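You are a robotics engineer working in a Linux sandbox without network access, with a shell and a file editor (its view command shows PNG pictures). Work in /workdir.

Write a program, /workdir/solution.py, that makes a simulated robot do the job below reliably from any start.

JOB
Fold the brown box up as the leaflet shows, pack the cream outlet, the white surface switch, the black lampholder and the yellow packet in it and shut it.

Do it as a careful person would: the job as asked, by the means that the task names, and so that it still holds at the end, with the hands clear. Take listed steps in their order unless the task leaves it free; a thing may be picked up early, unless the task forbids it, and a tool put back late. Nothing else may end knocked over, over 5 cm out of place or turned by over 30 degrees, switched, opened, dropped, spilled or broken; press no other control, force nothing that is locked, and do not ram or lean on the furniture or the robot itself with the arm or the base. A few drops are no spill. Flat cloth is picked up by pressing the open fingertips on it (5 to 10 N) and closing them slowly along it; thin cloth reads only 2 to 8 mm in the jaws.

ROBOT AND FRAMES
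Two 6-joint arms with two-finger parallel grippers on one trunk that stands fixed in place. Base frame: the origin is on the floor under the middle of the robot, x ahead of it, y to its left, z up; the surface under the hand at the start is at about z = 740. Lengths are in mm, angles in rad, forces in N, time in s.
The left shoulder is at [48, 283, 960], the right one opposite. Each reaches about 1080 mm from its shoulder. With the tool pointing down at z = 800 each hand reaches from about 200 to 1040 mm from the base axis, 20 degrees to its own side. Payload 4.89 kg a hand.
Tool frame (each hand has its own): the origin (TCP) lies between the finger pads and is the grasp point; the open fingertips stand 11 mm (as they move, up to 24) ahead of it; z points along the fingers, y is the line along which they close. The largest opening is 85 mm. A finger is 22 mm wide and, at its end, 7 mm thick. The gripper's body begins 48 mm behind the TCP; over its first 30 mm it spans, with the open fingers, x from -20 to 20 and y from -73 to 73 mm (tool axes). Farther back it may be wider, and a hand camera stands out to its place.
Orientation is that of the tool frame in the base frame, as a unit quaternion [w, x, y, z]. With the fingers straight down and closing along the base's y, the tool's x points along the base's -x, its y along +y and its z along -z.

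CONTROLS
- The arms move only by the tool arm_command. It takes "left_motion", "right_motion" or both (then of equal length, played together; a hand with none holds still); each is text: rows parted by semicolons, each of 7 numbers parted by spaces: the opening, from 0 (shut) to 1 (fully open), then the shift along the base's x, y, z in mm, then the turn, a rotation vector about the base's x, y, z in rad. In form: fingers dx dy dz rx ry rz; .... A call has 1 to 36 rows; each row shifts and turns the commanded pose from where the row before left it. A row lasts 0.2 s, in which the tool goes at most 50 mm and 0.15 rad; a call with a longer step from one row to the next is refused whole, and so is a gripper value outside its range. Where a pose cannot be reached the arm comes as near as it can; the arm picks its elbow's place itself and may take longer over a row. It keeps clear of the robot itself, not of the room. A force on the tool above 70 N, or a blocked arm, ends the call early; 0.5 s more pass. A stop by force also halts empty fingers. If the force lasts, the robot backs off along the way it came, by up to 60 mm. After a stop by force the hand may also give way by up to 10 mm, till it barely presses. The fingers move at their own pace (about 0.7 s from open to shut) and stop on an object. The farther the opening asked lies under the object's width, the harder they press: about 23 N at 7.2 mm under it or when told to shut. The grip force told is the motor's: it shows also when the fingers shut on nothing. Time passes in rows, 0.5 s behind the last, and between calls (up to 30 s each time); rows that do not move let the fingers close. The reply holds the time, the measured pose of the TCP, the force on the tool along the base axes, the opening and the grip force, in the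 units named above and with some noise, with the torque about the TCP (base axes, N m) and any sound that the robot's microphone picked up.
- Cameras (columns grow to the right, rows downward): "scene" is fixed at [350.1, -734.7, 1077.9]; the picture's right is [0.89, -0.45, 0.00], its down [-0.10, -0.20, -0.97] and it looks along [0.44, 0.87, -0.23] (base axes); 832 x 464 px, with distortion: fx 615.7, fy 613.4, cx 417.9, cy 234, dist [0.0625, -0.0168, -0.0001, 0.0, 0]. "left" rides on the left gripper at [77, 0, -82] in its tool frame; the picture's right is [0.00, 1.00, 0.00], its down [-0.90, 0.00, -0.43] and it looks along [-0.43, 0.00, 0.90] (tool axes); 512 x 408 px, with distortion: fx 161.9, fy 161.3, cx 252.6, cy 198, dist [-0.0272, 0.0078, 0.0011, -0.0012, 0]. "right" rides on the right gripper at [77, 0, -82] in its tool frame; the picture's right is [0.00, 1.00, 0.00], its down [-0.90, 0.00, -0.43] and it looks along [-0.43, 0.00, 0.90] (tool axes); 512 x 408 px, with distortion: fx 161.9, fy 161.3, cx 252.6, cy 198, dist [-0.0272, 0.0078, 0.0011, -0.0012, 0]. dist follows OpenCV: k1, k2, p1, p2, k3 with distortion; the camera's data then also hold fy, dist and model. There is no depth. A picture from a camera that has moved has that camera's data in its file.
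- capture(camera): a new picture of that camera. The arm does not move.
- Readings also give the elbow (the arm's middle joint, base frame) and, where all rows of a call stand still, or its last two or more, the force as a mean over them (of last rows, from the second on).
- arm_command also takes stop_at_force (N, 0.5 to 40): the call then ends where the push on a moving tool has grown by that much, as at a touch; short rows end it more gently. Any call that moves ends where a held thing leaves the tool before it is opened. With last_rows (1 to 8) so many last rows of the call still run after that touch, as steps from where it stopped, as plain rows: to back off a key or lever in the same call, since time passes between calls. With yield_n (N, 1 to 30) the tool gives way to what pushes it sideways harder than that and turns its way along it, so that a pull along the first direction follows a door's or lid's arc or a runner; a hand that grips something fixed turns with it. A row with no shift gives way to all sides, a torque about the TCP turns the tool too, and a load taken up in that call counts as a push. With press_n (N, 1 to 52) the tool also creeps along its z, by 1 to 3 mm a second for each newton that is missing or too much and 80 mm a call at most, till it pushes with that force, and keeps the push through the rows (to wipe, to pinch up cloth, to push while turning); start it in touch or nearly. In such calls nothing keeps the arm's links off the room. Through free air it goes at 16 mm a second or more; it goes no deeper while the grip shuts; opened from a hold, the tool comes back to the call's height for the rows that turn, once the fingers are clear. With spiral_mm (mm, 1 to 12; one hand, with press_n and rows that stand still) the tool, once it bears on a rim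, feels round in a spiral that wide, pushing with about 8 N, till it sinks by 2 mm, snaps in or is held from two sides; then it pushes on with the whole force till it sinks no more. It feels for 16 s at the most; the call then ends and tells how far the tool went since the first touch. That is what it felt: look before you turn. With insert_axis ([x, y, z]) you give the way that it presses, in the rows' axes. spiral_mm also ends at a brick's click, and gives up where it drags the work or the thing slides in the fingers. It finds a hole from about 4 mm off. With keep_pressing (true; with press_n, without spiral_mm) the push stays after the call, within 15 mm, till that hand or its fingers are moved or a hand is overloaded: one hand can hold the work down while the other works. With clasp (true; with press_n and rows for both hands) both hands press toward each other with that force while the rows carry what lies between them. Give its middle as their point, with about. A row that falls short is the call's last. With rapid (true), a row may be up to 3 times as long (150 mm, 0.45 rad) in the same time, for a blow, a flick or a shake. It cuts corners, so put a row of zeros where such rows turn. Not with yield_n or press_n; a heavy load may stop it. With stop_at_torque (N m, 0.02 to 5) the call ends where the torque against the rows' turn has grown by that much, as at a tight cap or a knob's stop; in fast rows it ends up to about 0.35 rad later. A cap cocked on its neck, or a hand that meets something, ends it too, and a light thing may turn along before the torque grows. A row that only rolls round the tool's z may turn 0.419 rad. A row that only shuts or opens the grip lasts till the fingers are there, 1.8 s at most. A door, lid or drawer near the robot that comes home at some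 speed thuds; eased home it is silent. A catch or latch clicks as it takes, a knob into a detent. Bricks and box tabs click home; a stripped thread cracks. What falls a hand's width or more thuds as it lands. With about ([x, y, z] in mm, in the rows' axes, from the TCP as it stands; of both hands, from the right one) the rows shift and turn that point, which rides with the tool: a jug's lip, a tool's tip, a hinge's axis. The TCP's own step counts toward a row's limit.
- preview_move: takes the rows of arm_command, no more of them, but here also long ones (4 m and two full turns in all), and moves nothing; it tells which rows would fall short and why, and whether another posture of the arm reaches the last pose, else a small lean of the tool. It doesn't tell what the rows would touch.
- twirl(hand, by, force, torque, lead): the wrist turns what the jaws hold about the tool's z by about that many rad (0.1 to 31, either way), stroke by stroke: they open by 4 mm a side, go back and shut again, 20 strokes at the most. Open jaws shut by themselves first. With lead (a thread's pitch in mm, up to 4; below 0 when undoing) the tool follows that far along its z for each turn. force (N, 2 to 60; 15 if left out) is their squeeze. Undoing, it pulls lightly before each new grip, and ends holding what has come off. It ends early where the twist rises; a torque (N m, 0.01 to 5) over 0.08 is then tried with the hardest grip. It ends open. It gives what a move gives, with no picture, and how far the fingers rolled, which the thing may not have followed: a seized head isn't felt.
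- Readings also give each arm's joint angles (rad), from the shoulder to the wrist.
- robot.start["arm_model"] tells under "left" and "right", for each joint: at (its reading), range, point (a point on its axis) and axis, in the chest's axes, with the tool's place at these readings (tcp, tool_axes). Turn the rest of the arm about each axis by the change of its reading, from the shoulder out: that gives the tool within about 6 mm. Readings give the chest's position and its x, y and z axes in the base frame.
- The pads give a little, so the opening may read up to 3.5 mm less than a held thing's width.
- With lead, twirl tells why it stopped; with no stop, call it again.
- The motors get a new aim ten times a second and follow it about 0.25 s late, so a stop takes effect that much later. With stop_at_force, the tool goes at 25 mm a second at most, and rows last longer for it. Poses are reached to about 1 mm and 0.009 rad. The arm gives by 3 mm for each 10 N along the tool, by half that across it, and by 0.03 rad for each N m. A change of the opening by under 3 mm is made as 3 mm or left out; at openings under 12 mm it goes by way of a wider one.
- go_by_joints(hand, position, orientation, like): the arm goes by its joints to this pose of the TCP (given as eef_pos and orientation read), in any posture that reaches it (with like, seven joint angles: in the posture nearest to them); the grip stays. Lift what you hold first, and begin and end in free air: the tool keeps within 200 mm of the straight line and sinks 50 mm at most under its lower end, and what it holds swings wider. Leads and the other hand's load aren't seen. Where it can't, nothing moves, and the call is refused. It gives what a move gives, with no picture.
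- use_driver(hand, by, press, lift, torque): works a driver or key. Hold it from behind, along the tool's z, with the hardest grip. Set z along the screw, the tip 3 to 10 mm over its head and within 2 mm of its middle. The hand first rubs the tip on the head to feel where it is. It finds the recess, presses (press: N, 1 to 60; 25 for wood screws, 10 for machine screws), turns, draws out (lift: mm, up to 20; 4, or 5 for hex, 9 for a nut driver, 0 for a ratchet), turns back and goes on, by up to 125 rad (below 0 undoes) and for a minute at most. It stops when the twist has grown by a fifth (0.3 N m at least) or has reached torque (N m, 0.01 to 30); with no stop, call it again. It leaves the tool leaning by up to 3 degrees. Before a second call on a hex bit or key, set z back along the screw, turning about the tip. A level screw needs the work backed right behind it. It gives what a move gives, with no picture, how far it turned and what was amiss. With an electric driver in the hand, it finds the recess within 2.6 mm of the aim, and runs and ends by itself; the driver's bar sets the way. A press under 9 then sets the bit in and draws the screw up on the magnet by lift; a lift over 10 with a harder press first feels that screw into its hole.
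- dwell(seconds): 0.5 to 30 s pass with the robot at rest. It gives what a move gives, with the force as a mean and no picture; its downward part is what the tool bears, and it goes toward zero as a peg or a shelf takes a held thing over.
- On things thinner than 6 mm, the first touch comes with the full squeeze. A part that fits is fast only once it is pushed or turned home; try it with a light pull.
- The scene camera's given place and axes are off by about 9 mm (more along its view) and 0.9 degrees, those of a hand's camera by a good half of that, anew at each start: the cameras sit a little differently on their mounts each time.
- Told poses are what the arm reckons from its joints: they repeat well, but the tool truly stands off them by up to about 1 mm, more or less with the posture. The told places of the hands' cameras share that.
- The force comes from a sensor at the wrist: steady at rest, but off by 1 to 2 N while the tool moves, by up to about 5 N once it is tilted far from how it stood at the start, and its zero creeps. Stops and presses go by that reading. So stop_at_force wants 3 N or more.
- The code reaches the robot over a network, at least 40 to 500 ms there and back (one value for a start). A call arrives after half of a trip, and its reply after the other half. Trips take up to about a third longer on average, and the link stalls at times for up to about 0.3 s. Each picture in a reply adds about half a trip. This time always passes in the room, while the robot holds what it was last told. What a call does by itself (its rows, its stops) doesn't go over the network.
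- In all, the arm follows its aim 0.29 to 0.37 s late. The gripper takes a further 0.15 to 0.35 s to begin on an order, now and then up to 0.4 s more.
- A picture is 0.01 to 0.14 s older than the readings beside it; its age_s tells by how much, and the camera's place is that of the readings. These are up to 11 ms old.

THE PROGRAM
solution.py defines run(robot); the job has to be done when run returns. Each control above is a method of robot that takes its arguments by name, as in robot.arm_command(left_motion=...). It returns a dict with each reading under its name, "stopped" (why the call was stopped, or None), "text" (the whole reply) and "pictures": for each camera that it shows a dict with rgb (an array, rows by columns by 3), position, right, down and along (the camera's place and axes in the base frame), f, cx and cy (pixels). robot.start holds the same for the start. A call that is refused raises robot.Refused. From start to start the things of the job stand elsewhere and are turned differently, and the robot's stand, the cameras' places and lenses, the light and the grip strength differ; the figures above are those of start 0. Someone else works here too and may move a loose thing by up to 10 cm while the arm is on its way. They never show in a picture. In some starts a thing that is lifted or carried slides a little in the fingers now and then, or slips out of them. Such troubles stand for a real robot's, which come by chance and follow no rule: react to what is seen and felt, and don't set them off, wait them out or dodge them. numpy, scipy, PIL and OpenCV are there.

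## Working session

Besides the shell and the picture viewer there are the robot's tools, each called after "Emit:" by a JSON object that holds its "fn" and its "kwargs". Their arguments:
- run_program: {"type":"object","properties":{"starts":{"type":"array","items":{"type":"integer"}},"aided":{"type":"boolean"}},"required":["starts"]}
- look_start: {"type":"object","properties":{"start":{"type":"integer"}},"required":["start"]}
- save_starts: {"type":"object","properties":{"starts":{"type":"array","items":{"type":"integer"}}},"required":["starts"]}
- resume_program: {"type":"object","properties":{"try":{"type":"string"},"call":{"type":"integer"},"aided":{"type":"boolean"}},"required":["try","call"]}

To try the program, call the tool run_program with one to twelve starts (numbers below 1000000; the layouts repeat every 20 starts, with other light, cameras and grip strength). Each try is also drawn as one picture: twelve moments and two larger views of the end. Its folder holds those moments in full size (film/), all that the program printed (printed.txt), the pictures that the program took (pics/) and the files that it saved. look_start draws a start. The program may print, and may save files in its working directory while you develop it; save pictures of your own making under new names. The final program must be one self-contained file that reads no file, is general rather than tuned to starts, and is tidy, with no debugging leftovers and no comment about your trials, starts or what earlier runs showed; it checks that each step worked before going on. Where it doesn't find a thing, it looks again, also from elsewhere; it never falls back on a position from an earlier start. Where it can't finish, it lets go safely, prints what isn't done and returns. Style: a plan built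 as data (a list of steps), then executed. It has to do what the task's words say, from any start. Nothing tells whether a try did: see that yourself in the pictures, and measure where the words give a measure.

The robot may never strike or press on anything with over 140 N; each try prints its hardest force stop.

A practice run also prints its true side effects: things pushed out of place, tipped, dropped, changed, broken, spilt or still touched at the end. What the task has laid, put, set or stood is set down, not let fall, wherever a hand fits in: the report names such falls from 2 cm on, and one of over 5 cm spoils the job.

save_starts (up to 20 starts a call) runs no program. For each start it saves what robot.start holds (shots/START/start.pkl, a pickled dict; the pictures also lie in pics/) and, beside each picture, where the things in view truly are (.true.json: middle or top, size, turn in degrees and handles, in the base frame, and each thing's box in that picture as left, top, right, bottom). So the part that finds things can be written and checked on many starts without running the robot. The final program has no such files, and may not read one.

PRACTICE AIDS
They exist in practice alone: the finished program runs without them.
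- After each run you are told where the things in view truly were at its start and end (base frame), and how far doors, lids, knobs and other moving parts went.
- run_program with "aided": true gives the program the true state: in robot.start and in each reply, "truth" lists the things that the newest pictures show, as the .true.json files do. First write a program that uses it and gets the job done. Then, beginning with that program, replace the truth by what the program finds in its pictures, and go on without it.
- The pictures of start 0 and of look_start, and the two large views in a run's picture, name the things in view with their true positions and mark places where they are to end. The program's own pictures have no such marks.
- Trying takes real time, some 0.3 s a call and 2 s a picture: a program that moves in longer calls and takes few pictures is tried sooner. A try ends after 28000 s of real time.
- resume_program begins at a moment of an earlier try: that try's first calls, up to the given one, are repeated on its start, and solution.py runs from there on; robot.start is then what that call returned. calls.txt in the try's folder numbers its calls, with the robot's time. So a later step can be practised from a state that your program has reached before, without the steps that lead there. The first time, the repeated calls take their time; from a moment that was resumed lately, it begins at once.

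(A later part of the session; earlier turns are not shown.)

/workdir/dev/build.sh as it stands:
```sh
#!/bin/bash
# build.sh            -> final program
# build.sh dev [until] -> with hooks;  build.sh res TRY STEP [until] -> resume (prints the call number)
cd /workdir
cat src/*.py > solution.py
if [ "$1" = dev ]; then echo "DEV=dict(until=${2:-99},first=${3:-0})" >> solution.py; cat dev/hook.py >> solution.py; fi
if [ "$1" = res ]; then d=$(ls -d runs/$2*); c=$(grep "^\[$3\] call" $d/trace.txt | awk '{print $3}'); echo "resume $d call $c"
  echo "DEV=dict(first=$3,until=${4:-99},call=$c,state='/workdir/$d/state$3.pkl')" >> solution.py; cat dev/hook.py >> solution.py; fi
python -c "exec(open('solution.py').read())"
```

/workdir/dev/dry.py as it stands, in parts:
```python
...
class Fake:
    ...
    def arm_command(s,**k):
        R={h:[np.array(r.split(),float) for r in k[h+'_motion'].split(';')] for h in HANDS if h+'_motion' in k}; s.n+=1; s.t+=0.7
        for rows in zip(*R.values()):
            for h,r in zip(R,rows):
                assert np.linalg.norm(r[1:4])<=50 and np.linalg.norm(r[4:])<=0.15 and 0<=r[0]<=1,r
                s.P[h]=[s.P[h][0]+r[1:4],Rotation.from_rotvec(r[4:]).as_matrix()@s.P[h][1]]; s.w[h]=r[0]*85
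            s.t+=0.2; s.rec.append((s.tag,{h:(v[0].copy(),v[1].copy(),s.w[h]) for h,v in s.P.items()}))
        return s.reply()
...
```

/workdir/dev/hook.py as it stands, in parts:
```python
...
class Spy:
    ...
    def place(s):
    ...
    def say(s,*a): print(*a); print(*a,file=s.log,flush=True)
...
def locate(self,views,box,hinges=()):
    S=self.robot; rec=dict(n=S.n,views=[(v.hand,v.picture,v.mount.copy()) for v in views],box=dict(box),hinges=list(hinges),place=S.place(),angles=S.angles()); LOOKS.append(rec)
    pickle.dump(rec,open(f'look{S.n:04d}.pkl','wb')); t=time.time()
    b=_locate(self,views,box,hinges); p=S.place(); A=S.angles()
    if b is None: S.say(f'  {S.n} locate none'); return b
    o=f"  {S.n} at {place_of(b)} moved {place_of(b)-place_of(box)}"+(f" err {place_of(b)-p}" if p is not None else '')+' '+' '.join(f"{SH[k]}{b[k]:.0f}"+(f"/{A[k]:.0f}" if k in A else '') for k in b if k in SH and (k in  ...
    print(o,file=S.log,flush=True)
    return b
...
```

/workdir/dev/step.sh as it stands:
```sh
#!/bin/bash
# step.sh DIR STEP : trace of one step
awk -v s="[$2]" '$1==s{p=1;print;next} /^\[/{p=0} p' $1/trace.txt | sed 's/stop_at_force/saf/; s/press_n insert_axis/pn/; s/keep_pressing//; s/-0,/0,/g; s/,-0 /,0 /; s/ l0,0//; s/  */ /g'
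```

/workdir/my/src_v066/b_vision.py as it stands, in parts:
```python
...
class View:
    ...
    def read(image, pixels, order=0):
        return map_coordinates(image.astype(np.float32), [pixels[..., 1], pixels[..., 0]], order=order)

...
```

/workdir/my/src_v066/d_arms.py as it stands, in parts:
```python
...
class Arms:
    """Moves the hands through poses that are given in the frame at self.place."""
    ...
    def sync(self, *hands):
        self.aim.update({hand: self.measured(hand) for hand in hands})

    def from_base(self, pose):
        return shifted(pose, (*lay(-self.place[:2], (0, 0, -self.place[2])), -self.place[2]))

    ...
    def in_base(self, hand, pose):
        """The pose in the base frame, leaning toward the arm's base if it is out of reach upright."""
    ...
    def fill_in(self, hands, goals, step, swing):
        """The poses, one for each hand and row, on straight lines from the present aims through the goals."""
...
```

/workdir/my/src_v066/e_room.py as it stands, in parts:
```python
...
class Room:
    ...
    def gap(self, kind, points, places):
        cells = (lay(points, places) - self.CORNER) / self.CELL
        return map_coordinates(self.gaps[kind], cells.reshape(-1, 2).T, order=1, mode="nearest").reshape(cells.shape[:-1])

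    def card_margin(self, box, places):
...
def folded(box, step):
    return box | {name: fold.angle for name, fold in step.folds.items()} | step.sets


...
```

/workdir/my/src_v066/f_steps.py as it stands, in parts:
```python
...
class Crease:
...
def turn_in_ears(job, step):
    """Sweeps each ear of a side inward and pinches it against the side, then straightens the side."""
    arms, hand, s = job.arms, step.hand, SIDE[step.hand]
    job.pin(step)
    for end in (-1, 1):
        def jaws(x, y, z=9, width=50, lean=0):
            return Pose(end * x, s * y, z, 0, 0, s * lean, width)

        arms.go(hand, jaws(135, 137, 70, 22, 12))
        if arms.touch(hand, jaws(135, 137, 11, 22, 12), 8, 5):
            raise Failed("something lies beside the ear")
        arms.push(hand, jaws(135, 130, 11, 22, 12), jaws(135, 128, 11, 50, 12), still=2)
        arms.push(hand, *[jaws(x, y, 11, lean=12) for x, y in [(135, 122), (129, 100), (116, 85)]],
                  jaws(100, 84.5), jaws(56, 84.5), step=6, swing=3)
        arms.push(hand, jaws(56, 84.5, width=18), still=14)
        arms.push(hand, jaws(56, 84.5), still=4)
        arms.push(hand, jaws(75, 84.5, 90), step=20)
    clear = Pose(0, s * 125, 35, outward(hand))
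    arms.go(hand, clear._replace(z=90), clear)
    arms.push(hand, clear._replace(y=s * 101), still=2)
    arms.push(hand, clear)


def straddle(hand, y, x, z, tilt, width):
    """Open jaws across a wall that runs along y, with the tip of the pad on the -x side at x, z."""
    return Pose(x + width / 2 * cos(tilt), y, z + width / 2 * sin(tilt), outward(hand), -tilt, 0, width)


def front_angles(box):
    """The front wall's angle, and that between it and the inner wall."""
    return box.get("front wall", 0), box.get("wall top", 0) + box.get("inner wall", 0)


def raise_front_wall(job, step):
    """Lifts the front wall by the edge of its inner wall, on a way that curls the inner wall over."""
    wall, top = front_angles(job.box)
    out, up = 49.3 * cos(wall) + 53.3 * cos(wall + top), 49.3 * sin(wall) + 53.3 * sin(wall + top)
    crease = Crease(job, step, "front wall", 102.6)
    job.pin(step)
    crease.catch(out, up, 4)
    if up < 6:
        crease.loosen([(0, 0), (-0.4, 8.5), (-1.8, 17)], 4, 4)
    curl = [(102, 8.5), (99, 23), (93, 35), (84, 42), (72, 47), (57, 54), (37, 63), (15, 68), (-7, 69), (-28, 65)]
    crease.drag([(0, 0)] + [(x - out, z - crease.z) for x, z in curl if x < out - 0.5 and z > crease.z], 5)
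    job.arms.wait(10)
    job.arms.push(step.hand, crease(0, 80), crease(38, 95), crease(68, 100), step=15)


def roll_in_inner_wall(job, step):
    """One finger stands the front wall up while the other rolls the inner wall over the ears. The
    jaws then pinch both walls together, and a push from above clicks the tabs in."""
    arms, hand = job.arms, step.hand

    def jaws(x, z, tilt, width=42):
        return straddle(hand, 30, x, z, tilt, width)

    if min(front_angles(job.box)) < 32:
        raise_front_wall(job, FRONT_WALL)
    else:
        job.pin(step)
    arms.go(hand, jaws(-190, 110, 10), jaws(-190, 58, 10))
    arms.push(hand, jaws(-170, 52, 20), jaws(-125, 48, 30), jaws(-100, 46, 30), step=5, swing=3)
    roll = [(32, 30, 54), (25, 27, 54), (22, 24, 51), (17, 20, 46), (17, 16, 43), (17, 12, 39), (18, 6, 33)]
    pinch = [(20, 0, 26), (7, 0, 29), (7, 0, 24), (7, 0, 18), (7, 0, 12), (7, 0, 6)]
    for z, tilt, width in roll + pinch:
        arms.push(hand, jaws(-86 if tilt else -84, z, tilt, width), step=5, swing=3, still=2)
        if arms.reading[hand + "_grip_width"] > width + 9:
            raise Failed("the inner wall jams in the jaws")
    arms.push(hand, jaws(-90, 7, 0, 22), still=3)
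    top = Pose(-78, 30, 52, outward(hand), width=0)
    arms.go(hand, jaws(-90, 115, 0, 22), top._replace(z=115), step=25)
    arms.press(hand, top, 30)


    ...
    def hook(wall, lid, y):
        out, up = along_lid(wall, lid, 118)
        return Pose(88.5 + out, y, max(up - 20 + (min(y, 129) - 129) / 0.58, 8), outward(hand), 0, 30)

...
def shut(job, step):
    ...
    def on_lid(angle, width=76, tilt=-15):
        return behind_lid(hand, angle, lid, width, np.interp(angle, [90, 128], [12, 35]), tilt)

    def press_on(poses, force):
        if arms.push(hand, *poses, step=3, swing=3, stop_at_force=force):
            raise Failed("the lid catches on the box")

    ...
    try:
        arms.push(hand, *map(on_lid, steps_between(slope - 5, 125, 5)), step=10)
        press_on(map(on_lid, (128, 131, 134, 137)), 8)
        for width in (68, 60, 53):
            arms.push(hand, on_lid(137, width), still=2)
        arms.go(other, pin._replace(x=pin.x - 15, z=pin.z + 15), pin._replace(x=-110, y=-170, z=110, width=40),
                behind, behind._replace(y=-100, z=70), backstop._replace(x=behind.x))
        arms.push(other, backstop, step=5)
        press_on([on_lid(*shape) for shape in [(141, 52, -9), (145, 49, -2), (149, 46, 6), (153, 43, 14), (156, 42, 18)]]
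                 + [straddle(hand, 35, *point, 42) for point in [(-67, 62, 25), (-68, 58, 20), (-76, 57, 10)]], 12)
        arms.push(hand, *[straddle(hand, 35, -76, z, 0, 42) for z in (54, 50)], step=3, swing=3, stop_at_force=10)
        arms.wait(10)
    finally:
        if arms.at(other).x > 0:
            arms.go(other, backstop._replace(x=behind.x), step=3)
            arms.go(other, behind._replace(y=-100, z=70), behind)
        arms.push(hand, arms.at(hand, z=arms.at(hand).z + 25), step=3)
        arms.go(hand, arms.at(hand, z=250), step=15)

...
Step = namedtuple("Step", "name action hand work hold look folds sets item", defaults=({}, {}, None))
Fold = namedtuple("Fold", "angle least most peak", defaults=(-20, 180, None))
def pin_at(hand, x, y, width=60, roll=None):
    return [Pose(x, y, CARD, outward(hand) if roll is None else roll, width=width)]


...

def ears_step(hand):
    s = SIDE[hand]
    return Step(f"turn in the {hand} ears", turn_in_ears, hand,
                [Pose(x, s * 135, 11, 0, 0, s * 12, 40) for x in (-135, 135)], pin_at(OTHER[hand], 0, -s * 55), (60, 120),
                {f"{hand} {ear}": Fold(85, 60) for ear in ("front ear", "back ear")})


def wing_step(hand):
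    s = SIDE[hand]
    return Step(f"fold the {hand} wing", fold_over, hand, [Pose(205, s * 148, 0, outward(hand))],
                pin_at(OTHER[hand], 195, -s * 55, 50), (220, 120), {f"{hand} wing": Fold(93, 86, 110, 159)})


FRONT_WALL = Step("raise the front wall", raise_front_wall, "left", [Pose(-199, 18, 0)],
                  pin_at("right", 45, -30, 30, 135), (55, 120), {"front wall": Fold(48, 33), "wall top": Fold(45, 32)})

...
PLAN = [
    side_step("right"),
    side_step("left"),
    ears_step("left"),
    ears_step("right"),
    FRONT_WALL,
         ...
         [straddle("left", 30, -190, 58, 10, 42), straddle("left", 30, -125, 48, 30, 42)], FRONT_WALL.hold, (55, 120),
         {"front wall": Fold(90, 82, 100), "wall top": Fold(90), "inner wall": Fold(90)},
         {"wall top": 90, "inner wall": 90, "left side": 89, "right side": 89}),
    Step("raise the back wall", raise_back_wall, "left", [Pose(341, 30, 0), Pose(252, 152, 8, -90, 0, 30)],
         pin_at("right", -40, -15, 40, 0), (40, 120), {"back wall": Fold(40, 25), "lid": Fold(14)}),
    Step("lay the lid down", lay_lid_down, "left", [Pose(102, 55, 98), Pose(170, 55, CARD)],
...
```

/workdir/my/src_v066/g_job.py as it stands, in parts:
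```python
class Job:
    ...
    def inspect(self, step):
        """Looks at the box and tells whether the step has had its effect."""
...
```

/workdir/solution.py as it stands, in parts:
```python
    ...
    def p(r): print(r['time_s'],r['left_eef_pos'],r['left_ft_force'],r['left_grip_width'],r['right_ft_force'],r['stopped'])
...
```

Emit:
{"fn": "resume_program", "kwargs": {"try": "067_start314", "call": 157}}

```text
start 314: the program ran to its end; ended at 357 s after 8 calls; force stops 0; side effects: set box is still touched; picture: runs/068_start314/film.png
truly, at the start (base frame, mm): brown box middle [462.0, 131.0, 741.0], turned -102.0 degrees; cream outlet middle [492.0, -157.0, 765.0], turned -17.0 degrees; brown box inside top [464.0, 131.0, 743.0], turned -102.0 degrees; white surface switch middle [581.0, -183.0, 763.0], turned -17.0 degrees; black lampholder middle [463.0, -257.0, 766.0], turned -17.0 degrees; yellow packet middle [551.0, -284.0, 761.0], turned -17.0 degrees; small black board middle [521.0, -217.0, 745.0], turned -17.0 degrees; brown box left side middle [486.0, 245.0, 741.0], turned to 0.0 degrees (shut 90.0, open 0.0); brown box left back ear middle [590.0, 222.0, 741.0], turned to 0.0 degrees (shut 90.0, open 0.0); brown box back wall middle [566.0, 109.0, 741.0], turned to -0.0 degrees (shut 90.0, open 0.0); brown box left lid wing middle [690.0, 190.0, 741.0], turned to 0.0 degrees (shut 90.0, open 0.0); brown box left front ear middle [381.0, 267.0, 741.0], turned to -0.0 degrees (shut 90.0, open 0.0); brown box lid middle [665.0, 88.0, 741.0], turned to -0.0 degrees (shut 90.0, open 0.0); brown box front wall middle [358.0, 153.0, 741.0], turned to -0.0 degrees (shut 90.0, open 0.0); brown box right side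 middle [438.0, 17.0, 741.0], turned to 0.0 degrees (shut 90.0, open 0.0); brown box right back ear middle [541.0, -4.0, 741.0], turned to 0.0 degrees (shut 90.0, open 0.0)
truly, at the end (base frame, mm): brown box middle [464.0, 134.0, 741.0], turned -102.0 degrees; cream outlet middle [492.0, -157.0, 765.0], turned -17.0 degrees; brown box inside top [466.0, 134.0, 743.0], turned -102.0 degrees; white surface switch middle [581.0, -183.0, 763.0], turned -17.0 degrees; black lampholder middle [463.0, -257.0, 766.0], turned -17.0 degrees; yellow packet middle [551.0, -284.0, 761.0], turned -17.0 degrees; brown box left side middle [484.0, 228.0, 766.0], turned to 79.9 degrees (shut 90.0, open 0.0); brown box right back ear middle [526.0, 47.0, 773.0], turned to 89.5 degrees (shut 90.0, open 0.0); brown box left back ear middle [556.0, 185.0, 770.0], turned to 88.3 degrees (shut 90.0, open 0.0); brown box left front ear middle [401.0, 216.0, 771.0], turned to 88.1 degrees (shut 90.0, open 0.0); brown box right side middle [444.0, 38.0, 765.0], turned to 73.1 degrees (shut 90.0, open 0.0); brown box back wall middle [568.0, 112.0, 742.0], turned to 0.2 degrees (shut 90.0, open 0.0); brown box front wall middle [360.0, 156.0, 742.0], turned to 0.1 degrees (shut 90.0, open 0.0); brown box wall top middle [333.0, 162.0, 742.0], turned to -0.0 degrees (shut 90.0, open 0.0); brown box right front ear middle [373.0, 81.0, 773.0], turned to 89.3 degrees (shut 90.0, open 0.0); brown box right lid wing middle [648.0, -13.0, 742.0], turned to 0.0 degrees (shut 90.0, open 0.0)
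truly, parts that move: brown box left side turns from 90 (shut) to 0 (open) degrees: 0 at the start, 0 to 134.2 on the way, 79.9 at the end; brown box left back ear turns from 90 (shut) to 0 (open) degrees: 0 at the start, -0.2 to 157.1 on the way, 88.3 at the end; brown box back wall turns from 90 (shut) to 0 (open) degrees: -0 at the start, -0 to 0.2 on the way, 0.2 at the end; brown box left lid wing turns from 90 (shut) to 0 (open) degrees: 0 at the start, 0 to 0 on the way, 0 at the end; brown box left front ear turns from 90 (shut) to 0 (open) degrees: -0 at the start, -0.2 to 156.2 on the way, 88.1 at the end; brown box lid turns from 90 (shut) to 0 (open) degrees: -0 at the start, -0 to -0 on the way, -0 at the end; brown box front wall turns from 90 (shut) to 0 (open) degrees: -0 at the start, -0 to 0.1 on the way, 0.1 at the end; brown box right side turns from 90 (shut) to 0 (open) degrees: 0 at the start, 0 to 134.1 on the way, 73.1 at the end
349.8 [477.2, 187.8, 759.5] [-3.4, 0.6, 33.7] 66.4 [-0.6, 0.2, 0.4] None
350.7 [477.2, 187.8, 759.5] [-3.2, 0.1, 33.6] 66.4 [-0.2, 0.1, 0.3] None
351.6 [477.2, 187.8, 759.5] [-3.3, 0.3, 33.5] 66.4 [-0.6, 0.2, 0.4] None
352.5 [477.2, 187.8, 759.5] [-3.4, 0.4, 33.6] 66.4 [-0.4, 0.0, 0.4] None
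353.4 [477.2, 187.8, 759.5] [-3.5, -0.1, 33.8] 66.4 [-0.4, 0.0, 0.3] None
354.3 [477.2, 187.8, 759.3] [-4.2, 0.7, 33.5] 66.4 [-0.6, -0.2, 0.2] None
355.2 [477.2, 187.8, 759.3] [-4.0, 0.6, 33.3] 66.4 [-0.8, -0.2, -0.5] None
356.1 [477.2, 187.8, 759.3] [-3.5, 1.0, 33.4] 66.4 [-0.3, -0.5, 0.7] None
357.0 [477.2, 187.8, 759.3] [-3.8, 0.6, 33.5] 66.4 [-0.5, -0.5, -0.1] None
[229.0, 374.9, 1347.0] [268.1, -271.0, 1299.1] [0.222, 0.424, 0.0, 2.232, 2.656, 1.569, -1.564]
```

```bash
cd /workdir && grep -h -B3 -A12 "slipped" runs/067_start319/trace.txt runs/066_start217/trace.txt | grep -v " at \[" | grep "STOP\|spot\|##" | cut -c1-130; dev/step.sh runs/067_start309 16 | cut -c1-140; for r in runs/06[17]*; do dev/step.sh $r 16 | grep "saf l" | sed 's/.*f\[/[/' | tr '\n' ' '; echo; done
```

```text
552 1398s  r(-28,-103,83.8 r-3 l-0,-0 w48) f[0,0,0]  STOP
## pack the cream outlet: the cream outlet has slipped out of the jaws
  556 spot cream none
  560 spot cream [539.6  -6.   14.    4. ] err [-0.4 -1.  -0. ]
  563 spot cream [539.1  -6.4  14.1   4.9] err [-0.9 -1.4  0.9]
567 1423s  r(-29,-162,84.2 r-1 l-0,-0 w48) f[0,0,0]  STOP
## pack the cream outlet: the cream outlet has slipped out of the jaws
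  571 spot cream none
  575 spot cream [539.7  -6.7  14.    1.4] err [ 0.7 -0.7  0.4]
  578 spot cream [539.6  -7.4  14.1   2.1] err [ 0.6 -1.4  1.1]
111 184s  r(-123,-355,78.2 r27 l-0,1 w37) f[1,1,0]  STOP
## pack the yellow packet: the yellow packet has slipped out of the jaws
  116 spot yello none
  120 spot yello [ 552.2 -197.    19.    38. ] err [ 0.2 -1.   0. ]
  123 spot yello [ 551.9 -196.3   19.    37.8] err [-0.1 -0.3 -0.2]
[16] call 616 1542s margin 26
617 1544s l(-1,230,212.1 r0 w0) f[0,0,0] 
618 1548s l(-80,130,212.5 r-90 l15,0 w77) f[1,-1,1] r(-80,-120,130.3 r-0 l-30,0 w50) f[2,-1,-1] 
619 1550s r(-80,-45,129.6 r-0 l-30,0 w50) f[2,-1,-2] 
620 1551s r(-80,-45,113.6 r-0 l-30,0 w50) f[2,-1,-1] 
621 1555s saf r(-79,-45,61.8 r-0 l-30,0 w50) f[2,-1,-1] 
622 1557s saf r(-80,-45,52.2 r-0 l-30,0 w50) f[1,-1,0] STOP
623 1559s pn r(-79,-45,51.8 r0 l-31,0 w51) f[-1,-2,20] 
624 1562s l(206,130,211.7 r-90 l15,0 w77) f[0,-1,1] 
625 1564s l(207,34,212.1 r-90 l15,0 w77) f[0,0,1] 
 627 at [555. 90.6 9.7] moved [-0.6 -0.2 -0.2] err [-1.4 -0.4 -0.2] Lf84/90 c0.000 1s
628 1568s l(209,35,212.5 r-90 l15,0 w77) f[0,0,2] 
629 1570s l(210,35,127.5 r-90 l15,0 w77) f[1,-1,1] 
630 1578s l(-19,35,163.0 r-90 l15,0 w77) f[1,-1,2] lid35 
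631 1579s l(-22,35,159.0 r-90 l15,0 w77) f[1,0,2] 
632 1583s saf l(-40,34,141.6 r-90 l15,0 w77) f[1,0,2] lid46 
633 1585s l(-36,35,140.3 r-90 l15,0 w68) f[0,-1,2] 
634 1587s l(-32,35,139.5 r-90 l15,0 w60) f[0,-1,2] 
635 1588s l(-29,35,138.6 r-90 l15,0 w53) f[0,-1,2] 
636 1590s r(-96,-46,56.7 r0 l-29,0 w49) f[2,-1,-2] STOP
637 1591s r(-96,-45,67.3 r0 l-30,0 w49) f[2,-1,-1] 
638 1593s r(-109,-170,109.9 r-0 l-30,0 w40) f[2,0,-2] 
639 1596s r(120,-170,109.7 r-0 l0,-25 w40) f[0,-4,0] 
640 1598s r(120,-100,70.2 r0 l0,-25 w40) f[0,-4,0] B90 
641 1600s r(119,6,29.5 r0 l0,-25 w40) f[0,-4,0] 
642 1602s r(94,5,30.0 r0 l0,-25 w40) f[1,-3,0] 
643 1612s saf l(-51,35,63.5 r-90 l-15,0 w41) f[0,0,0] lid81 fl96 
644 1614s saf l(-55,35,61.2 r-90 l-10,0 w41) f[1,-1,0] lid83 
645 1616s saf l(-54,35,52.0 r-90 w41) f[-1,-2,6] lid90 fl90 
646 1627s seconds l(-54,35,51.9 r-90 w41) f[0,-2,6] r(94,5,29.9 r0 l0,-25 w40) f[1,-3,0] 
647 1630s r(119,4,30.3 r0 l0,-25 w40) f[0,-4,0] 
648 1632s r(120,-100,69.8 r0 l0,-25 w40) f[0,-3,0] 
649 1634s r(120,-170,109.8 r0 l0,-25 w40) f[0,-3,0] 
650 1636s l(-53,35,77.2 r-90 l1,0 w41) f[0,0,0] 
651 1640s l(-54,35,249.3 r-90 l1,0 w41) f[0,-1,0] 
652 1642s l(-54,200,249.6 r-90 l1,0 w41) f[0,-1,0] 
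653 1646s l(21,200,130.2 r0 w0) f[0,0,0] 
654 1648s r(120,-170,130.0 r0 l0,-25 w40) f[0,-3,0] 
655 1649s r(119,-200,129.8 r0 l0,-25 w40) f[0,-4,0] 
656 1652s r(20,-201,131.1 r0 w0) f[0,-1,-1] 
659 1655s l(-45,160,130.3 r-0 w0) f[1,0,0] r(-45,-160,129.0 r0 l0,-0 w0) f[0,-1,-1] 
 661 at [555.2 92. 9.6] moved [ 0.2 1.4 -0. ] err [-0.1 0.3 -0.4] Lf84/90 B90 lid89/91 c0.000 5s
## done: shut the lid
662 1663s l(-46,159,249.7 r-0 w0) f[0,-1,0] 
663 1665s r(-45,-161,250.9 r0 w0) f[0,-1,-1] 
[2,-2,2] lid46  [0,-1,1] lid81 fl96  [0,-1,1] lid83  [-1,0,6] lid90 fl90  
[2,1,0] lid46  [1,1,1] lid80 fl96  [0,1,0] lid83  [1,2,2] lid90 fl90  
[1,-1,1] lid46  [-1,1,2] lid81 fl96  [1,1,3] lid83  [0,1,6] lid90 fl90  
[0,-1,4] lid46  [0,0,3] lid81 fl96  [0,1,3] lid83  [-1,1,8] lid90 fl90  
[1,0,2] lid47  [2,0,2] lid80 fl96  [1,0,1] lid83  [0,0,3] lid90 fl90  
[1,-1,0] lid45  [-2,1,1] lid80 fl96  [1,1,0] lid83  [0,1,4] lid90 fl90  
[1,0,1] lid46  [1,1,1] lid80 fl96  [1,0,2] lid83  [0,1,3] lid90 fl90  
[1,0,2] lid46  [0,0,0] lid81 fl96  [1,-1,0] lid83  [-1,-2,6] lid90 fl90  
[1,-1,1] lid46  [0,1,2] lid81 fl96  [0,0,1] lid83  [-1,0,4] lid90 fl90  
[0,0,1] lid46  [-1,0,1] lid52 fl78 STOP [0,0,1] lid83 fl95  [-1,2,5] lid90 fl90  
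[0,-2,1] lid46  [4,1,2] lid80 fl96  [3,1,1] lid83  [0,1,3] lid90 fl90  
[1,-1,1] lid46  [1,-1,3] lid81 fl96  [1,0,3] lid84  [-1,1,9] lid90 fl90  
```

```bash
cd /workdir && cat dev/relook.py | head -40; awk 'length>120{print FILENAME": "FNR}' src/*.py
```

```text
"""re-runs Job.locate on the saved looks of tries; prints errors by step"""
import re,time
exec(open('/workdir/dev/look.py').read().split("if __name__")[0])
from multiprocessing import Pool
def one(a):
    f,step=a; r=load(f); job=Job.__new__(Job); box=dict(r['box'])
    if step>5: box|={k:v for k,v in PLAN[5].sets.items()}
    if r['place'] is None: return None
    try: b=job.locate(r['V'],box,r['hinges'])
    except Failed: return f,step,None,None,0
    return f,step,place_of(b)-r['place'],{k:b[k]-r['angles'][k] for k in r['hinges'] if k in r['angles']},len(r['V'])
if __name__=='__main__':
    lo,hi=map(int,sys.argv[1].split('-')); J=[]
    for d in sorted(sum((glob.glob(f'runs/{a}*') for a in sys.argv[2:]),[])):
        M=[(int(c),int(s)) for s,c in re.findall(r'^\[(\d+)\] call (\d+)',open(d+'/trace.txt').read(),re.M)]
        for f in sorted(glob.glob(d+'/look*.pkl')):
            n=int(f[-8:-4]); s=max(s for c,s in M if c<=n)
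            if lo<=s<=hi: J.append((f,s))
    R=[r for r in Pool(2).map(one,J) if r]
    for r in R:
        if r[2] is None: print('LOST',r[0])
    R=[r for r in R if r[2] is not None]
    for key in sorted({(r[1],r[4]) for r in R}):
        Q=[r for r in R if (r[1],r[4])==key]; E=np.array([r[2] for r in Q]); A={}
        for r in Q:
            for k,v in r[3].items(): A.setdefault(k,[]).append(v)
        print(key,len(Q),'mean',E.mean(0),'max',abs(E).max(0),{k[:7]:(round(min(v)),round(max(v))) for k,v in A.items()} or '')
src/e_room.py: 30
src/f_steps.py: 333
src/f_steps.py: 367
```

```bash
cd /workdir && python - <<'EOF'
s=open('dev/relook.py').read()
s=s.replace("""    try: b=job.locate(r['V'],box,r['hinges'])
    except Failed: return f,step,None,None,0
""","""    if r['hinges']: r['hinges']=list(PLAN[step].folds); box=folded(box,PLAN[step])
    b=job.locate(r['V'],box,r['hinges'])
    if b is None: return f,step,None,None,0
""").replace("Pool(2)","Pool(4)")
open('dev/relook.py','w').write(s)
s=open('src/f_steps.py').read()
old=s[s.index('def ears_step(hand):'):s.index('def wing_step(')]
s=s.replace(old,'''def ears_step(hand):
    s = SIDE[hand]
    return Step(f"turn in the {hand} ears", turn_in_ears, hand,
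                [Pose(x, s * 135, 11, 0, 0, s * 12, 40) for x in (-135, 135)],
                pin_at(OTHER[hand], 0, -s * 55), (60, 120),
                {f"{hand} front ear": Fold(88, 60), f"{hand} back ear": Fold(88, 60), f"{hand} side": Fold(80, 74)})


''')
s=s.replace('''    arms, hand, s = job.arms, step.hand, SIDE[step.hand]
    job.pin(step)
''','''    arms, hand, s = job.arms, step.hand, SIDE[step.hand]
    job.pin(step, 25)
''')
s=s.replace('''        press_on([on_lid(*shape) for shape in [(141, 52, -9), (145, 49, -2), (149, 46, 6), (153, 43, 14), (156, 42, 18)]]
                 + [straddle(hand, 35, *point, 42) for point in [(-67, 62, 25), (-68, 58, 20), (-76, 57, 10)]], 12)
''','''        tuck = [(141, 52, -9), (145, 49, -2), (149, 46, 6), (153, 43, 14), (156, 42, 18)]
        home = [(-67, 62, 25), (-68, 58, 20), (-76, 57, 10)]
        press_on([on_lid(*shape) for shape in tuck] + [straddle(hand, 35, *point, 42) for point in home], 12)
''')
open('src/f_steps.py','w').write(s)
s=open('src/e_room.py').read()
s=s.replace('''        return map_coordinates(self.gaps[kind], cells.reshape(-1, 2).T, order=1, mode="nearest").reshape(cells.shape[:-1])
''','''        gaps = map_coordinates(self.gaps[kind], cells.reshape(-1, 2).T, order=1, mode="nearest")
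        return gaps.reshape(cells.shape[:-1])
''')
open('src/e_room.py','w').write(s)
EOF
dev/build.sh; nproc; time python dev/relook.py 0-16 067
```

```text
2
(0, 2) 13 mean [ 0.3 -0.1 -0. ] max [0.9 1.1 0.3] 
(0, 4) 8 mean [-0.1  0.4 -0.1] max [1.1 1.6 0.4] {'right s': (0, 0)}
(1, 2) 8 mean [-0.1 -0.4  0. ] max [1.2 1.3 0.1] 
(1, 4) 8 mean [-0.2  0.3  0. ] max [1.2 1.8 0.4] {'left si': (0, 1)}
(2, 2) 14 mean [-0.5 -0.1  0. ] max [1.  1.1 0.3] 
(2, 4) 8 mean [-0.   0.5 -0.1] max [0.8 1.9 0.3] {'left fr': (0, 21), 'left ba': (0, 2), 'left si': (1, 2)}
(3, 2) 11 mean [-0.  -0.1 -0.2] max [0.9 1.4 0.5] 
(3, 4) 8 mean [0.  0.1 0. ] max [0.9 1.2 0.2] {'right f': (0, 3), 'right b': (-1, 2), 'right s': (0, 1)}
(4, 2) 12 mean [-0.3  0.3 -0. ] max [0.9 1.3 0.3] 
(4, 4) 8 mean [ 0.1 -0.1 -0. ] max [0.5 0.9 0.5] {'front w': (-1, 1), 'wall to': (1, 4)}
(5, 2) 10 mean [-0.1  0.5 -0.2] max [1.  1.2 0.5] 
(5, 4) 10 mean [-0.8 -0.4  0. ] max [2.2 1.3 0.2] {'front w': (0, 9), 'wall to': (-165, 27), 'inner w': (-24, 63)}
(6, 2) 17 mean [-0.1  0.3 -0.1] max [0.7 0.9 0.3] 
(6, 4) 9 mean [-0.2 -0.3  0.2] max [0.6 0.9 0.4] {'back wa': (-2, -2)}
(7, 2) 8 mean [-0.1  0.5 -0. ] max [1.1 1.7 0.3] 
(7, 4) 8 mean [-0.2 -0.3  0.1] max [0.5 1.  0.3] {'back wa': (-1, 0)}
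(8, 2) 10 mean [-0.6  0.7 -0.1] max [1.4 2.2 0.5] 
(8, 4) 8 mean [-0.3  0.2 -0. ] max [0.6 1.2 0.3] {'flap': (1, 2)}
(9, 2) 8 mean [-0.7  0.   0. ] max [1.3 0.9 0.3] 
(9, 4) 8 mean [-0.  -0.   0.1] max [0.5 0.7 0.5] {'left wi': (0, 1)}
(10, 2) 9 mean [-0.2 -0.3  0. ] max [1.5 1.5 0.4] 
(10, 4) 8 mean [-0.  0. -0.] max [0.4 0.7 0.6] {'right w': (0, 1)}
(11, 2) 9 mean [-0.7 -0.1  0.2] max [1.4 1.  0.6] 
(11, 4) 8 mean [-0.2 -0.4 -0.1] max [0.7 1.2 0.3] 
(12, 2) 18 mean [-0.6 -0.3 -0.2] max [1.9 2.  0.4] 
(13, 2) 16 mean [-0.6  0.  -0.2] max [1.3 1.2 0.4] 
(14, 2) 16 mean [-1.4 -0.2 -0.2] max [4.3 1.5 0.9] 
(15, 2) 16 mean [-1.  -0.3 -0.1] max [3.5 2.2 0.4] 
(16, 2) 8 mean [-0.7 -0.1 -0.1] max [2.2 1.3 0.6] 
(16, 4) 8 mean [ 0.4  0.3 -0.2] max [1.1 1.2 0.6] {'lid': (-3, 1)}
real	4m50.626s
user	9m22.564s
sys	0m2.164s
```

```bash
cd /workdir && for r in runs/067*; do echo $r; dev/step.sh $r 5 | grep " at .* F[0-9]*/.* c0\|click" | sed 's/.*\] \([A-Z]\)/\1/'| cut -c1-120;  dev/step.sh $r 6 | grep " at .* B[0-9]*/.* lid" | sed 's/.*\] \([A-Z]\)/\1/'| cut -c1-120; done
```

```text
runs/067_start303
 266> heard: click, click
F91/89 T46/87 I94/92 c0.000 9s
runs/067_start304
 243> heard: click, click
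F91/89 T48/89 I86/90 c0.000 9s
runs/067_start307
 265> heard: click, click
F91/89 T50/89 I135/90 c0.000 9s
runs/067_start309
 285> heard: click, click
Lf84/90 F91/89 T115/88 I71/91 c0.001 8s
runs/067_start312
 244> heard: click, click
F99/89 T-76/89 I153/90 c0.000 8s
Rs80/89 Ls80/89 F99/89 T-76/89 I153/90 c0.040 1s
F92/89 T38/90 I101/90 c0.000 8s
runs/067_start314
Rs89/80 Ls89/80 F52/52 T67/46 I-14/10 c0.000 9s
 293> heard: click, click
F90/89 T36/89 I103/90 c0.000 7s
runs/067_start315
 279> heard: click, click
F92/89 T48/87 I136/92 c0.000 8s
runs/067_start319
 297> heard: click, click
F92/89 T26/89 I110/90 c0.000 8s
```

```bash
cd /workdir && for r in runs/06[17]*; do echo -n "$r "; for s in 4 6 7 8 9 10 11; do dev/step.sh $r $s | grep -A1 "^[0-9]* [0-9]*s l(.*w0) f.* r(.*w0) f" | grep " at " | sed 's/.*\] \([A-Za-z]\)/\1/; s/ c0.*//; s/[LR][fb][0-9/]* //g' | tr '\n' ','; echo -n " | "; done; echo; done
```

```text
runs/061_start100 F44/44 T44/42, | B33 lid26, | B2/2 lid5, | fl68/67, | Lw93/93, | Rw92/92, | B37 lid12, | 
runs/061_start101 F41/40 T48/45, | B30 lid27, | B1/2 lid5, | fl69/68, | Lw94/93, | Rw93/93, | B38 lid11, | 
runs/061_start106 F47/46 T42/40, | B33 lid24, | B1/2 lid5, | fl67/65, | Lw93/93, | Rw92/92, | B38 lid11, | 
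runs/061_start111 F43/44 T45/42, | B30 lid28, | B2/2 lid5, | fl69/68, | Lw93/93, | Rw1/0,Rw91/91, | B38 lid10, | 
runs/067_start303 F45/44 T43/41, | B32 lid25, | B1/2 lid5, | fl66/65, | Lw94/94, | Rw93/92, | B37 lid12, | 
runs/067_start304 F40/39 T48/47, | B29 lid29, | B2/2 lid5, | fl67/65, | Lw93/93, | Rw95/94, | B37 lid12, | 
runs/067_start307 F41/41 T47/46, | B30 lid29, | B1/2 lid6, | fl68/68, | Lw95/95, | Rw93/92, | B38 lid13, | 
runs/067_start309 F45/44 T44/42, | B33 lid26, | B2/2 lid5, | fl68/66, | Lw92/92, | Rw91/91, | B38 lid9, | 
runs/067_start312 F43/43 T44/43, | B29 lid29, | B2/2 lid5, | fl66/65, | Lw94/94, | Rw93/93, | B39 lid15, | 
runs/067_start314 Rs80/72 F39/40 T50/46, | B-2/-0 lid10,B30 lid28, | B1/2 lid6, | fl67/67, | Lw94/94, | Rw94/94, | B38 lid13, | 
runs/067_start315 F44/44 T45/42, | B29 lid31, | B2/2 lid5, | fl70/68, | Lw93/93, | Rw92/92, | B37 lid12, | 
runs/067_start319 F42/43 T46/42, | B33 lid24, | B1/2 lid6, | fl66/65, | Lw95/94, | Rw93/93, | B38 lid11, | 
```

```bash
cd /workdir && dev/step.sh runs/067_start314 6 | cut -c1-120 | sed -n 8,62p
```

```text
315 680s l(-107,-63,126.9 r19 w85) f[0,0,-1] 
316 681s l(-105,-65,130.1 r19 w85) f[0,0,0] 
317 683s l(40,0,170.0 r0 w85) f[0,0,0] 
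 319 at [431.6 109.4 7.7] moved [ 9.1 6.1 -4.3] err [ 0.4 -0.4 0. ] c0.000 1s
320 685s l(0,0,130.1 r-0 w85) f[0,0,0] 
321 686s l(0,0,64.6 r-0 w85) f[0,0,0] 
322 689s saf l(0,0,11.9 r-0 w85) f[0,0,0] 
323 691s l(0,0,2.7 r-0 w86) f[-4,0,12] 
324 694s l(-28,-11,2.4 r8 l0,1 w86) f[3,0,9] 
325 696s l(-30,-11,125.8 r8 w85) f[0,-1,0] 
326 697s l(-28,-12,129.8 r8 w85) f[0,0,0] 
327 698s l(40,0,170.3 r-0 w85) f[-1,-1,0] 
 329 at [408.5 95.3 11.8] moved [ 3.5 0.1 -3.2] err [ 0.3 -0.3 0.1] c0.000 0s
330 701s l(-40,130,170.2 r-0 w0) f[0,-1,0] r(-40,-121,129.5 r-0 l0,0 w40) f[-1,-1,0] 
331 703s r(-40,-14,130.5 r0 w40) f[-1,0,0] 
332 704s r(-40,-16,64.6 r-0 w40) f[-1,-1,0] 
333 707s saf r(-40,-15,12.9 r0 w40) f[-1,0,1] 
334 709s saf r(-40,-15,3.7 r0 w40) f[-1,-1,1] STOP
335 711s pn r(-40,-14,2.7 r0 l0,1 w43) f[-6,-3,36] 
336 714s l(341,130,170.0 r-0 w0) f[-1,0,0] 
337 716s l(341,31,170.3 r-0 w0) f[-1,1,0] 
 339 at [408.5 96. 11.6] moved [-0. 0.7 -0.1] err [ 0.3 0.4 -0. ] c0.000 0s
340 718s l(340,30,64.8 r0 w0) f[-1,0,0] 
341 721s saf l(340,30,8.9 r0 w0) f[0,0,1] 
342 722s l(340,30,3.0 r0 w0) f[0,0,0] 
343 725s l(340,29,0.5 r0 w0) f[-5,0,12] 
344 730s l(335,30,0.8 r0 w0) f[5,0,0] 
345 731s l(335,30,1.3 r0 l-1,0 w0) f[8,1,0] 
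346 739s l(298,30,122.2 r1 w0) f[5,2,1] fl3 
347 740s l(297,30,122.1 r1 w0) f[4,2,2] 
348 749s l(339,29,11.2 r0 w0) f[-1,0,0] lid7 
349 750s l(339,29,3.6 r0 w0) f[-1,-1,0] 
350 751s l(339,28,1.1 r0 w0) f[0,0,0] 
351 752s l(342,30,110.1 r-0 w0) f[0,0,0] 
352 756s l(252,152,99.8 r-90 l0,30 w0) f[-1,0,1] 
353 758s l(251,152,20.9 r-90 l0,30 w0) f[0,0,1] 
354 759s l(252,153,11.1 r-90 l0,30 w0) f[0,0,0] 
355 761s saf l(252,137,11.5 r-90 l0,30 w0) f[-1,0,1] STOP
356 768s l(58,121,126.1 r-90 l0,30 w0) f[0,0,1] 
357 769s l(52,121,125.2 r-90 l0,30 w0) f[-1,-1,0] 
358 772s seconds l(52,121,125.2 r-90 l0,30 w0) f[0,-1,0] r(-38,-15,2.7 r-0 w43) f[-4,-3,34] 
359 778s l(216,121,72.1 r-90 l0,30 w0) f[-1,0,1] 
360 779s l(216,160,86.7 r-90 l0,30 w0) f[-1,-1,0] 
361 781s l(40,185,129.7 r-90 w0) f[0,0,0] 
362 784s l(40,120,130.1 r-0 w0) f[-1,0,0] 
363 785s r(-40,-15,51.2 r0 w40) f[0,-1,0] STOP
364 786s r(-38,-15,130.6 r-0 l0,1 w40) f[0,-1,-1] 
365 788s r(-38,-120,129.6 r-0 l0,1 w40) f[0,0,0] 
366 789s r(41,-120,129.7 r-0 w0) f[-1,-1,1] 
369 791s l(-26,80,130.1 r0 w0) f[0,0,0] r(-26,-80,130.5 r-0 l0,0 w0) f[-1,0,0] 
 371 at [410.5 94.1 10.6] moved [ 2. -1.9 -1. ] err [-0.2 -0.9 0. ] B-2/-0 lid10 c0.000 4s
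372 797s l(-40,130,130.1 r-0 w0) f[0,-1,0] r(-40,-120,129.8 r0 l0,0 w40) f[-1,0,0] 
373 798s r(-40,-14,129.8 r0 w40) f[0,-1,0] 
374 800s r(-40,-15,64.8 r0 w40) f[-1,0,1] 
375 803s saf r(-40,-16,13.1 r0 w40) f[0,0,1] 
```

```bash
cd /workdir && python - <<'EOF'
s=open('src/f_steps.py').read()
old=s[s.index('def front_angles(box):'):s.index('def raise_front_wall(')]
s=s.replace(old,'')
s=s.replace('''    wall, top = front_angles(job.box)
''','''    wall, top = (job.box.get(name, 0) for name in step.folds)
''')
s=s.replace('''    if min(front_angles(job.box)) < 32:
        raise_front_wall(job, FRONT_WALL)
    else:
        job.pin(step)
''','''    if job.inspect(FRONT_WALL):
        job.pin(step)
    else:
        raise_front_wall(job, FRONT_WALL)
''')
s=s.replace('''         {"front wall": Fold(90, 82, 100), "wall top": Fold(90), "inner wall": Fold(90)},
         {"wall top": 90, "inner wall": 90, "left side": 89, "right side": 89}),''','''         {"front wall": Fold(90, 84)}, {"wall top": 90, "inner wall": 90, "left side": 89, "right side": 89}),''')
s=s.replace('{"front wall": Fold(48, 33), "wall top": Fold(45, 32)}','{"front wall": Fold(44, 32), "wall top": Fold(45, 32)}')
s=s.replace('{"back wall": Fold(40, 25), "lid": Fold(14)}','{"back wall": Fold(32, 22), "lid": Fold(26)}')
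open('src/f_steps.py','w').write(s)
s=open('dev/hook.py').read()
s+='''
if DEV.get('drop'):
    _move=Arms.move; DROPPED=set(); RNG=[]
    def move(self,paths,step,swing=7.5,still=0,carrying=False,**o):
        if carrying and step==25 and paths['right'][0].width not in DROPPED:
            if not RNG: RNG.append(np.random.default_rng(int(self.place[0]*1000)))
            goal=paths['right'][0]; DROPPED.add(goal.width)
            way=[p[0] for p in self.fill_in(paths,[[self.in_base('right',goal)]],step,swing)]
            k=int(RNG[0].integers(0,len(way)))
            way=way[:k]+[p._replace(width=p.width+22) for p in (way[k:]+way[-1:]*4)[:4]]
            while way:
                part,way=way[:36],way[36:]
                self.reading=self.robot.arm_command(right_motion=';'.join(self.row('right',p) for p in part))
            self.sync('right'); S=self.robot; S.capture(camera='right')
            it=[i for i in ITEMS if i.squeeze==goal.width][0]; t=S.fresh.get(it.name)
            S.say('drop',it.name[:6],np.round(self.at('right')[:2]),t and (np.round(self.from_base(Pose(*t['centre']))[:3]),t['tilt']))
            return True
        return _move(self,paths,step,swing,still,carrying,**o)
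    Arms.move=move
    _perform2=Job.perform
    def perform2(self,steps):
        try: _perform2(self,steps)
        except Failed as e:
            if not steps[0].item: raise
            self.robot.say('GAVE UP',steps[0].name)
    Job.perform=perform2
    _print=print
    def print(*a,**k):
        if 'file' in k or 'slipped' not in str(a[0]): _print(*a,**k)
'''
open('dev/hook.py','w').write(s)
s=open('dev/build.sh').read()
s=s.replace("DEV=dict(","DEV=dict(drop=${DROP:-0},")
open('dev/build.sh','w').write(s)
EOF
DROP=1 dev/build.sh dev; time python dev/relook.py 5-5 067_start31 061_start100
```

```text
(5, 2) 8 mean [ 0.   0.6 -0.2] max [0.9 1.2 0.5] 
(5, 4) 8 mean [-0.8 -0.4  0. ] max [2.1 1.1 0.2] {'front w': (0, 3)}
real	0m16.571s
user	0m31.746s
sys	0m0.290s
```

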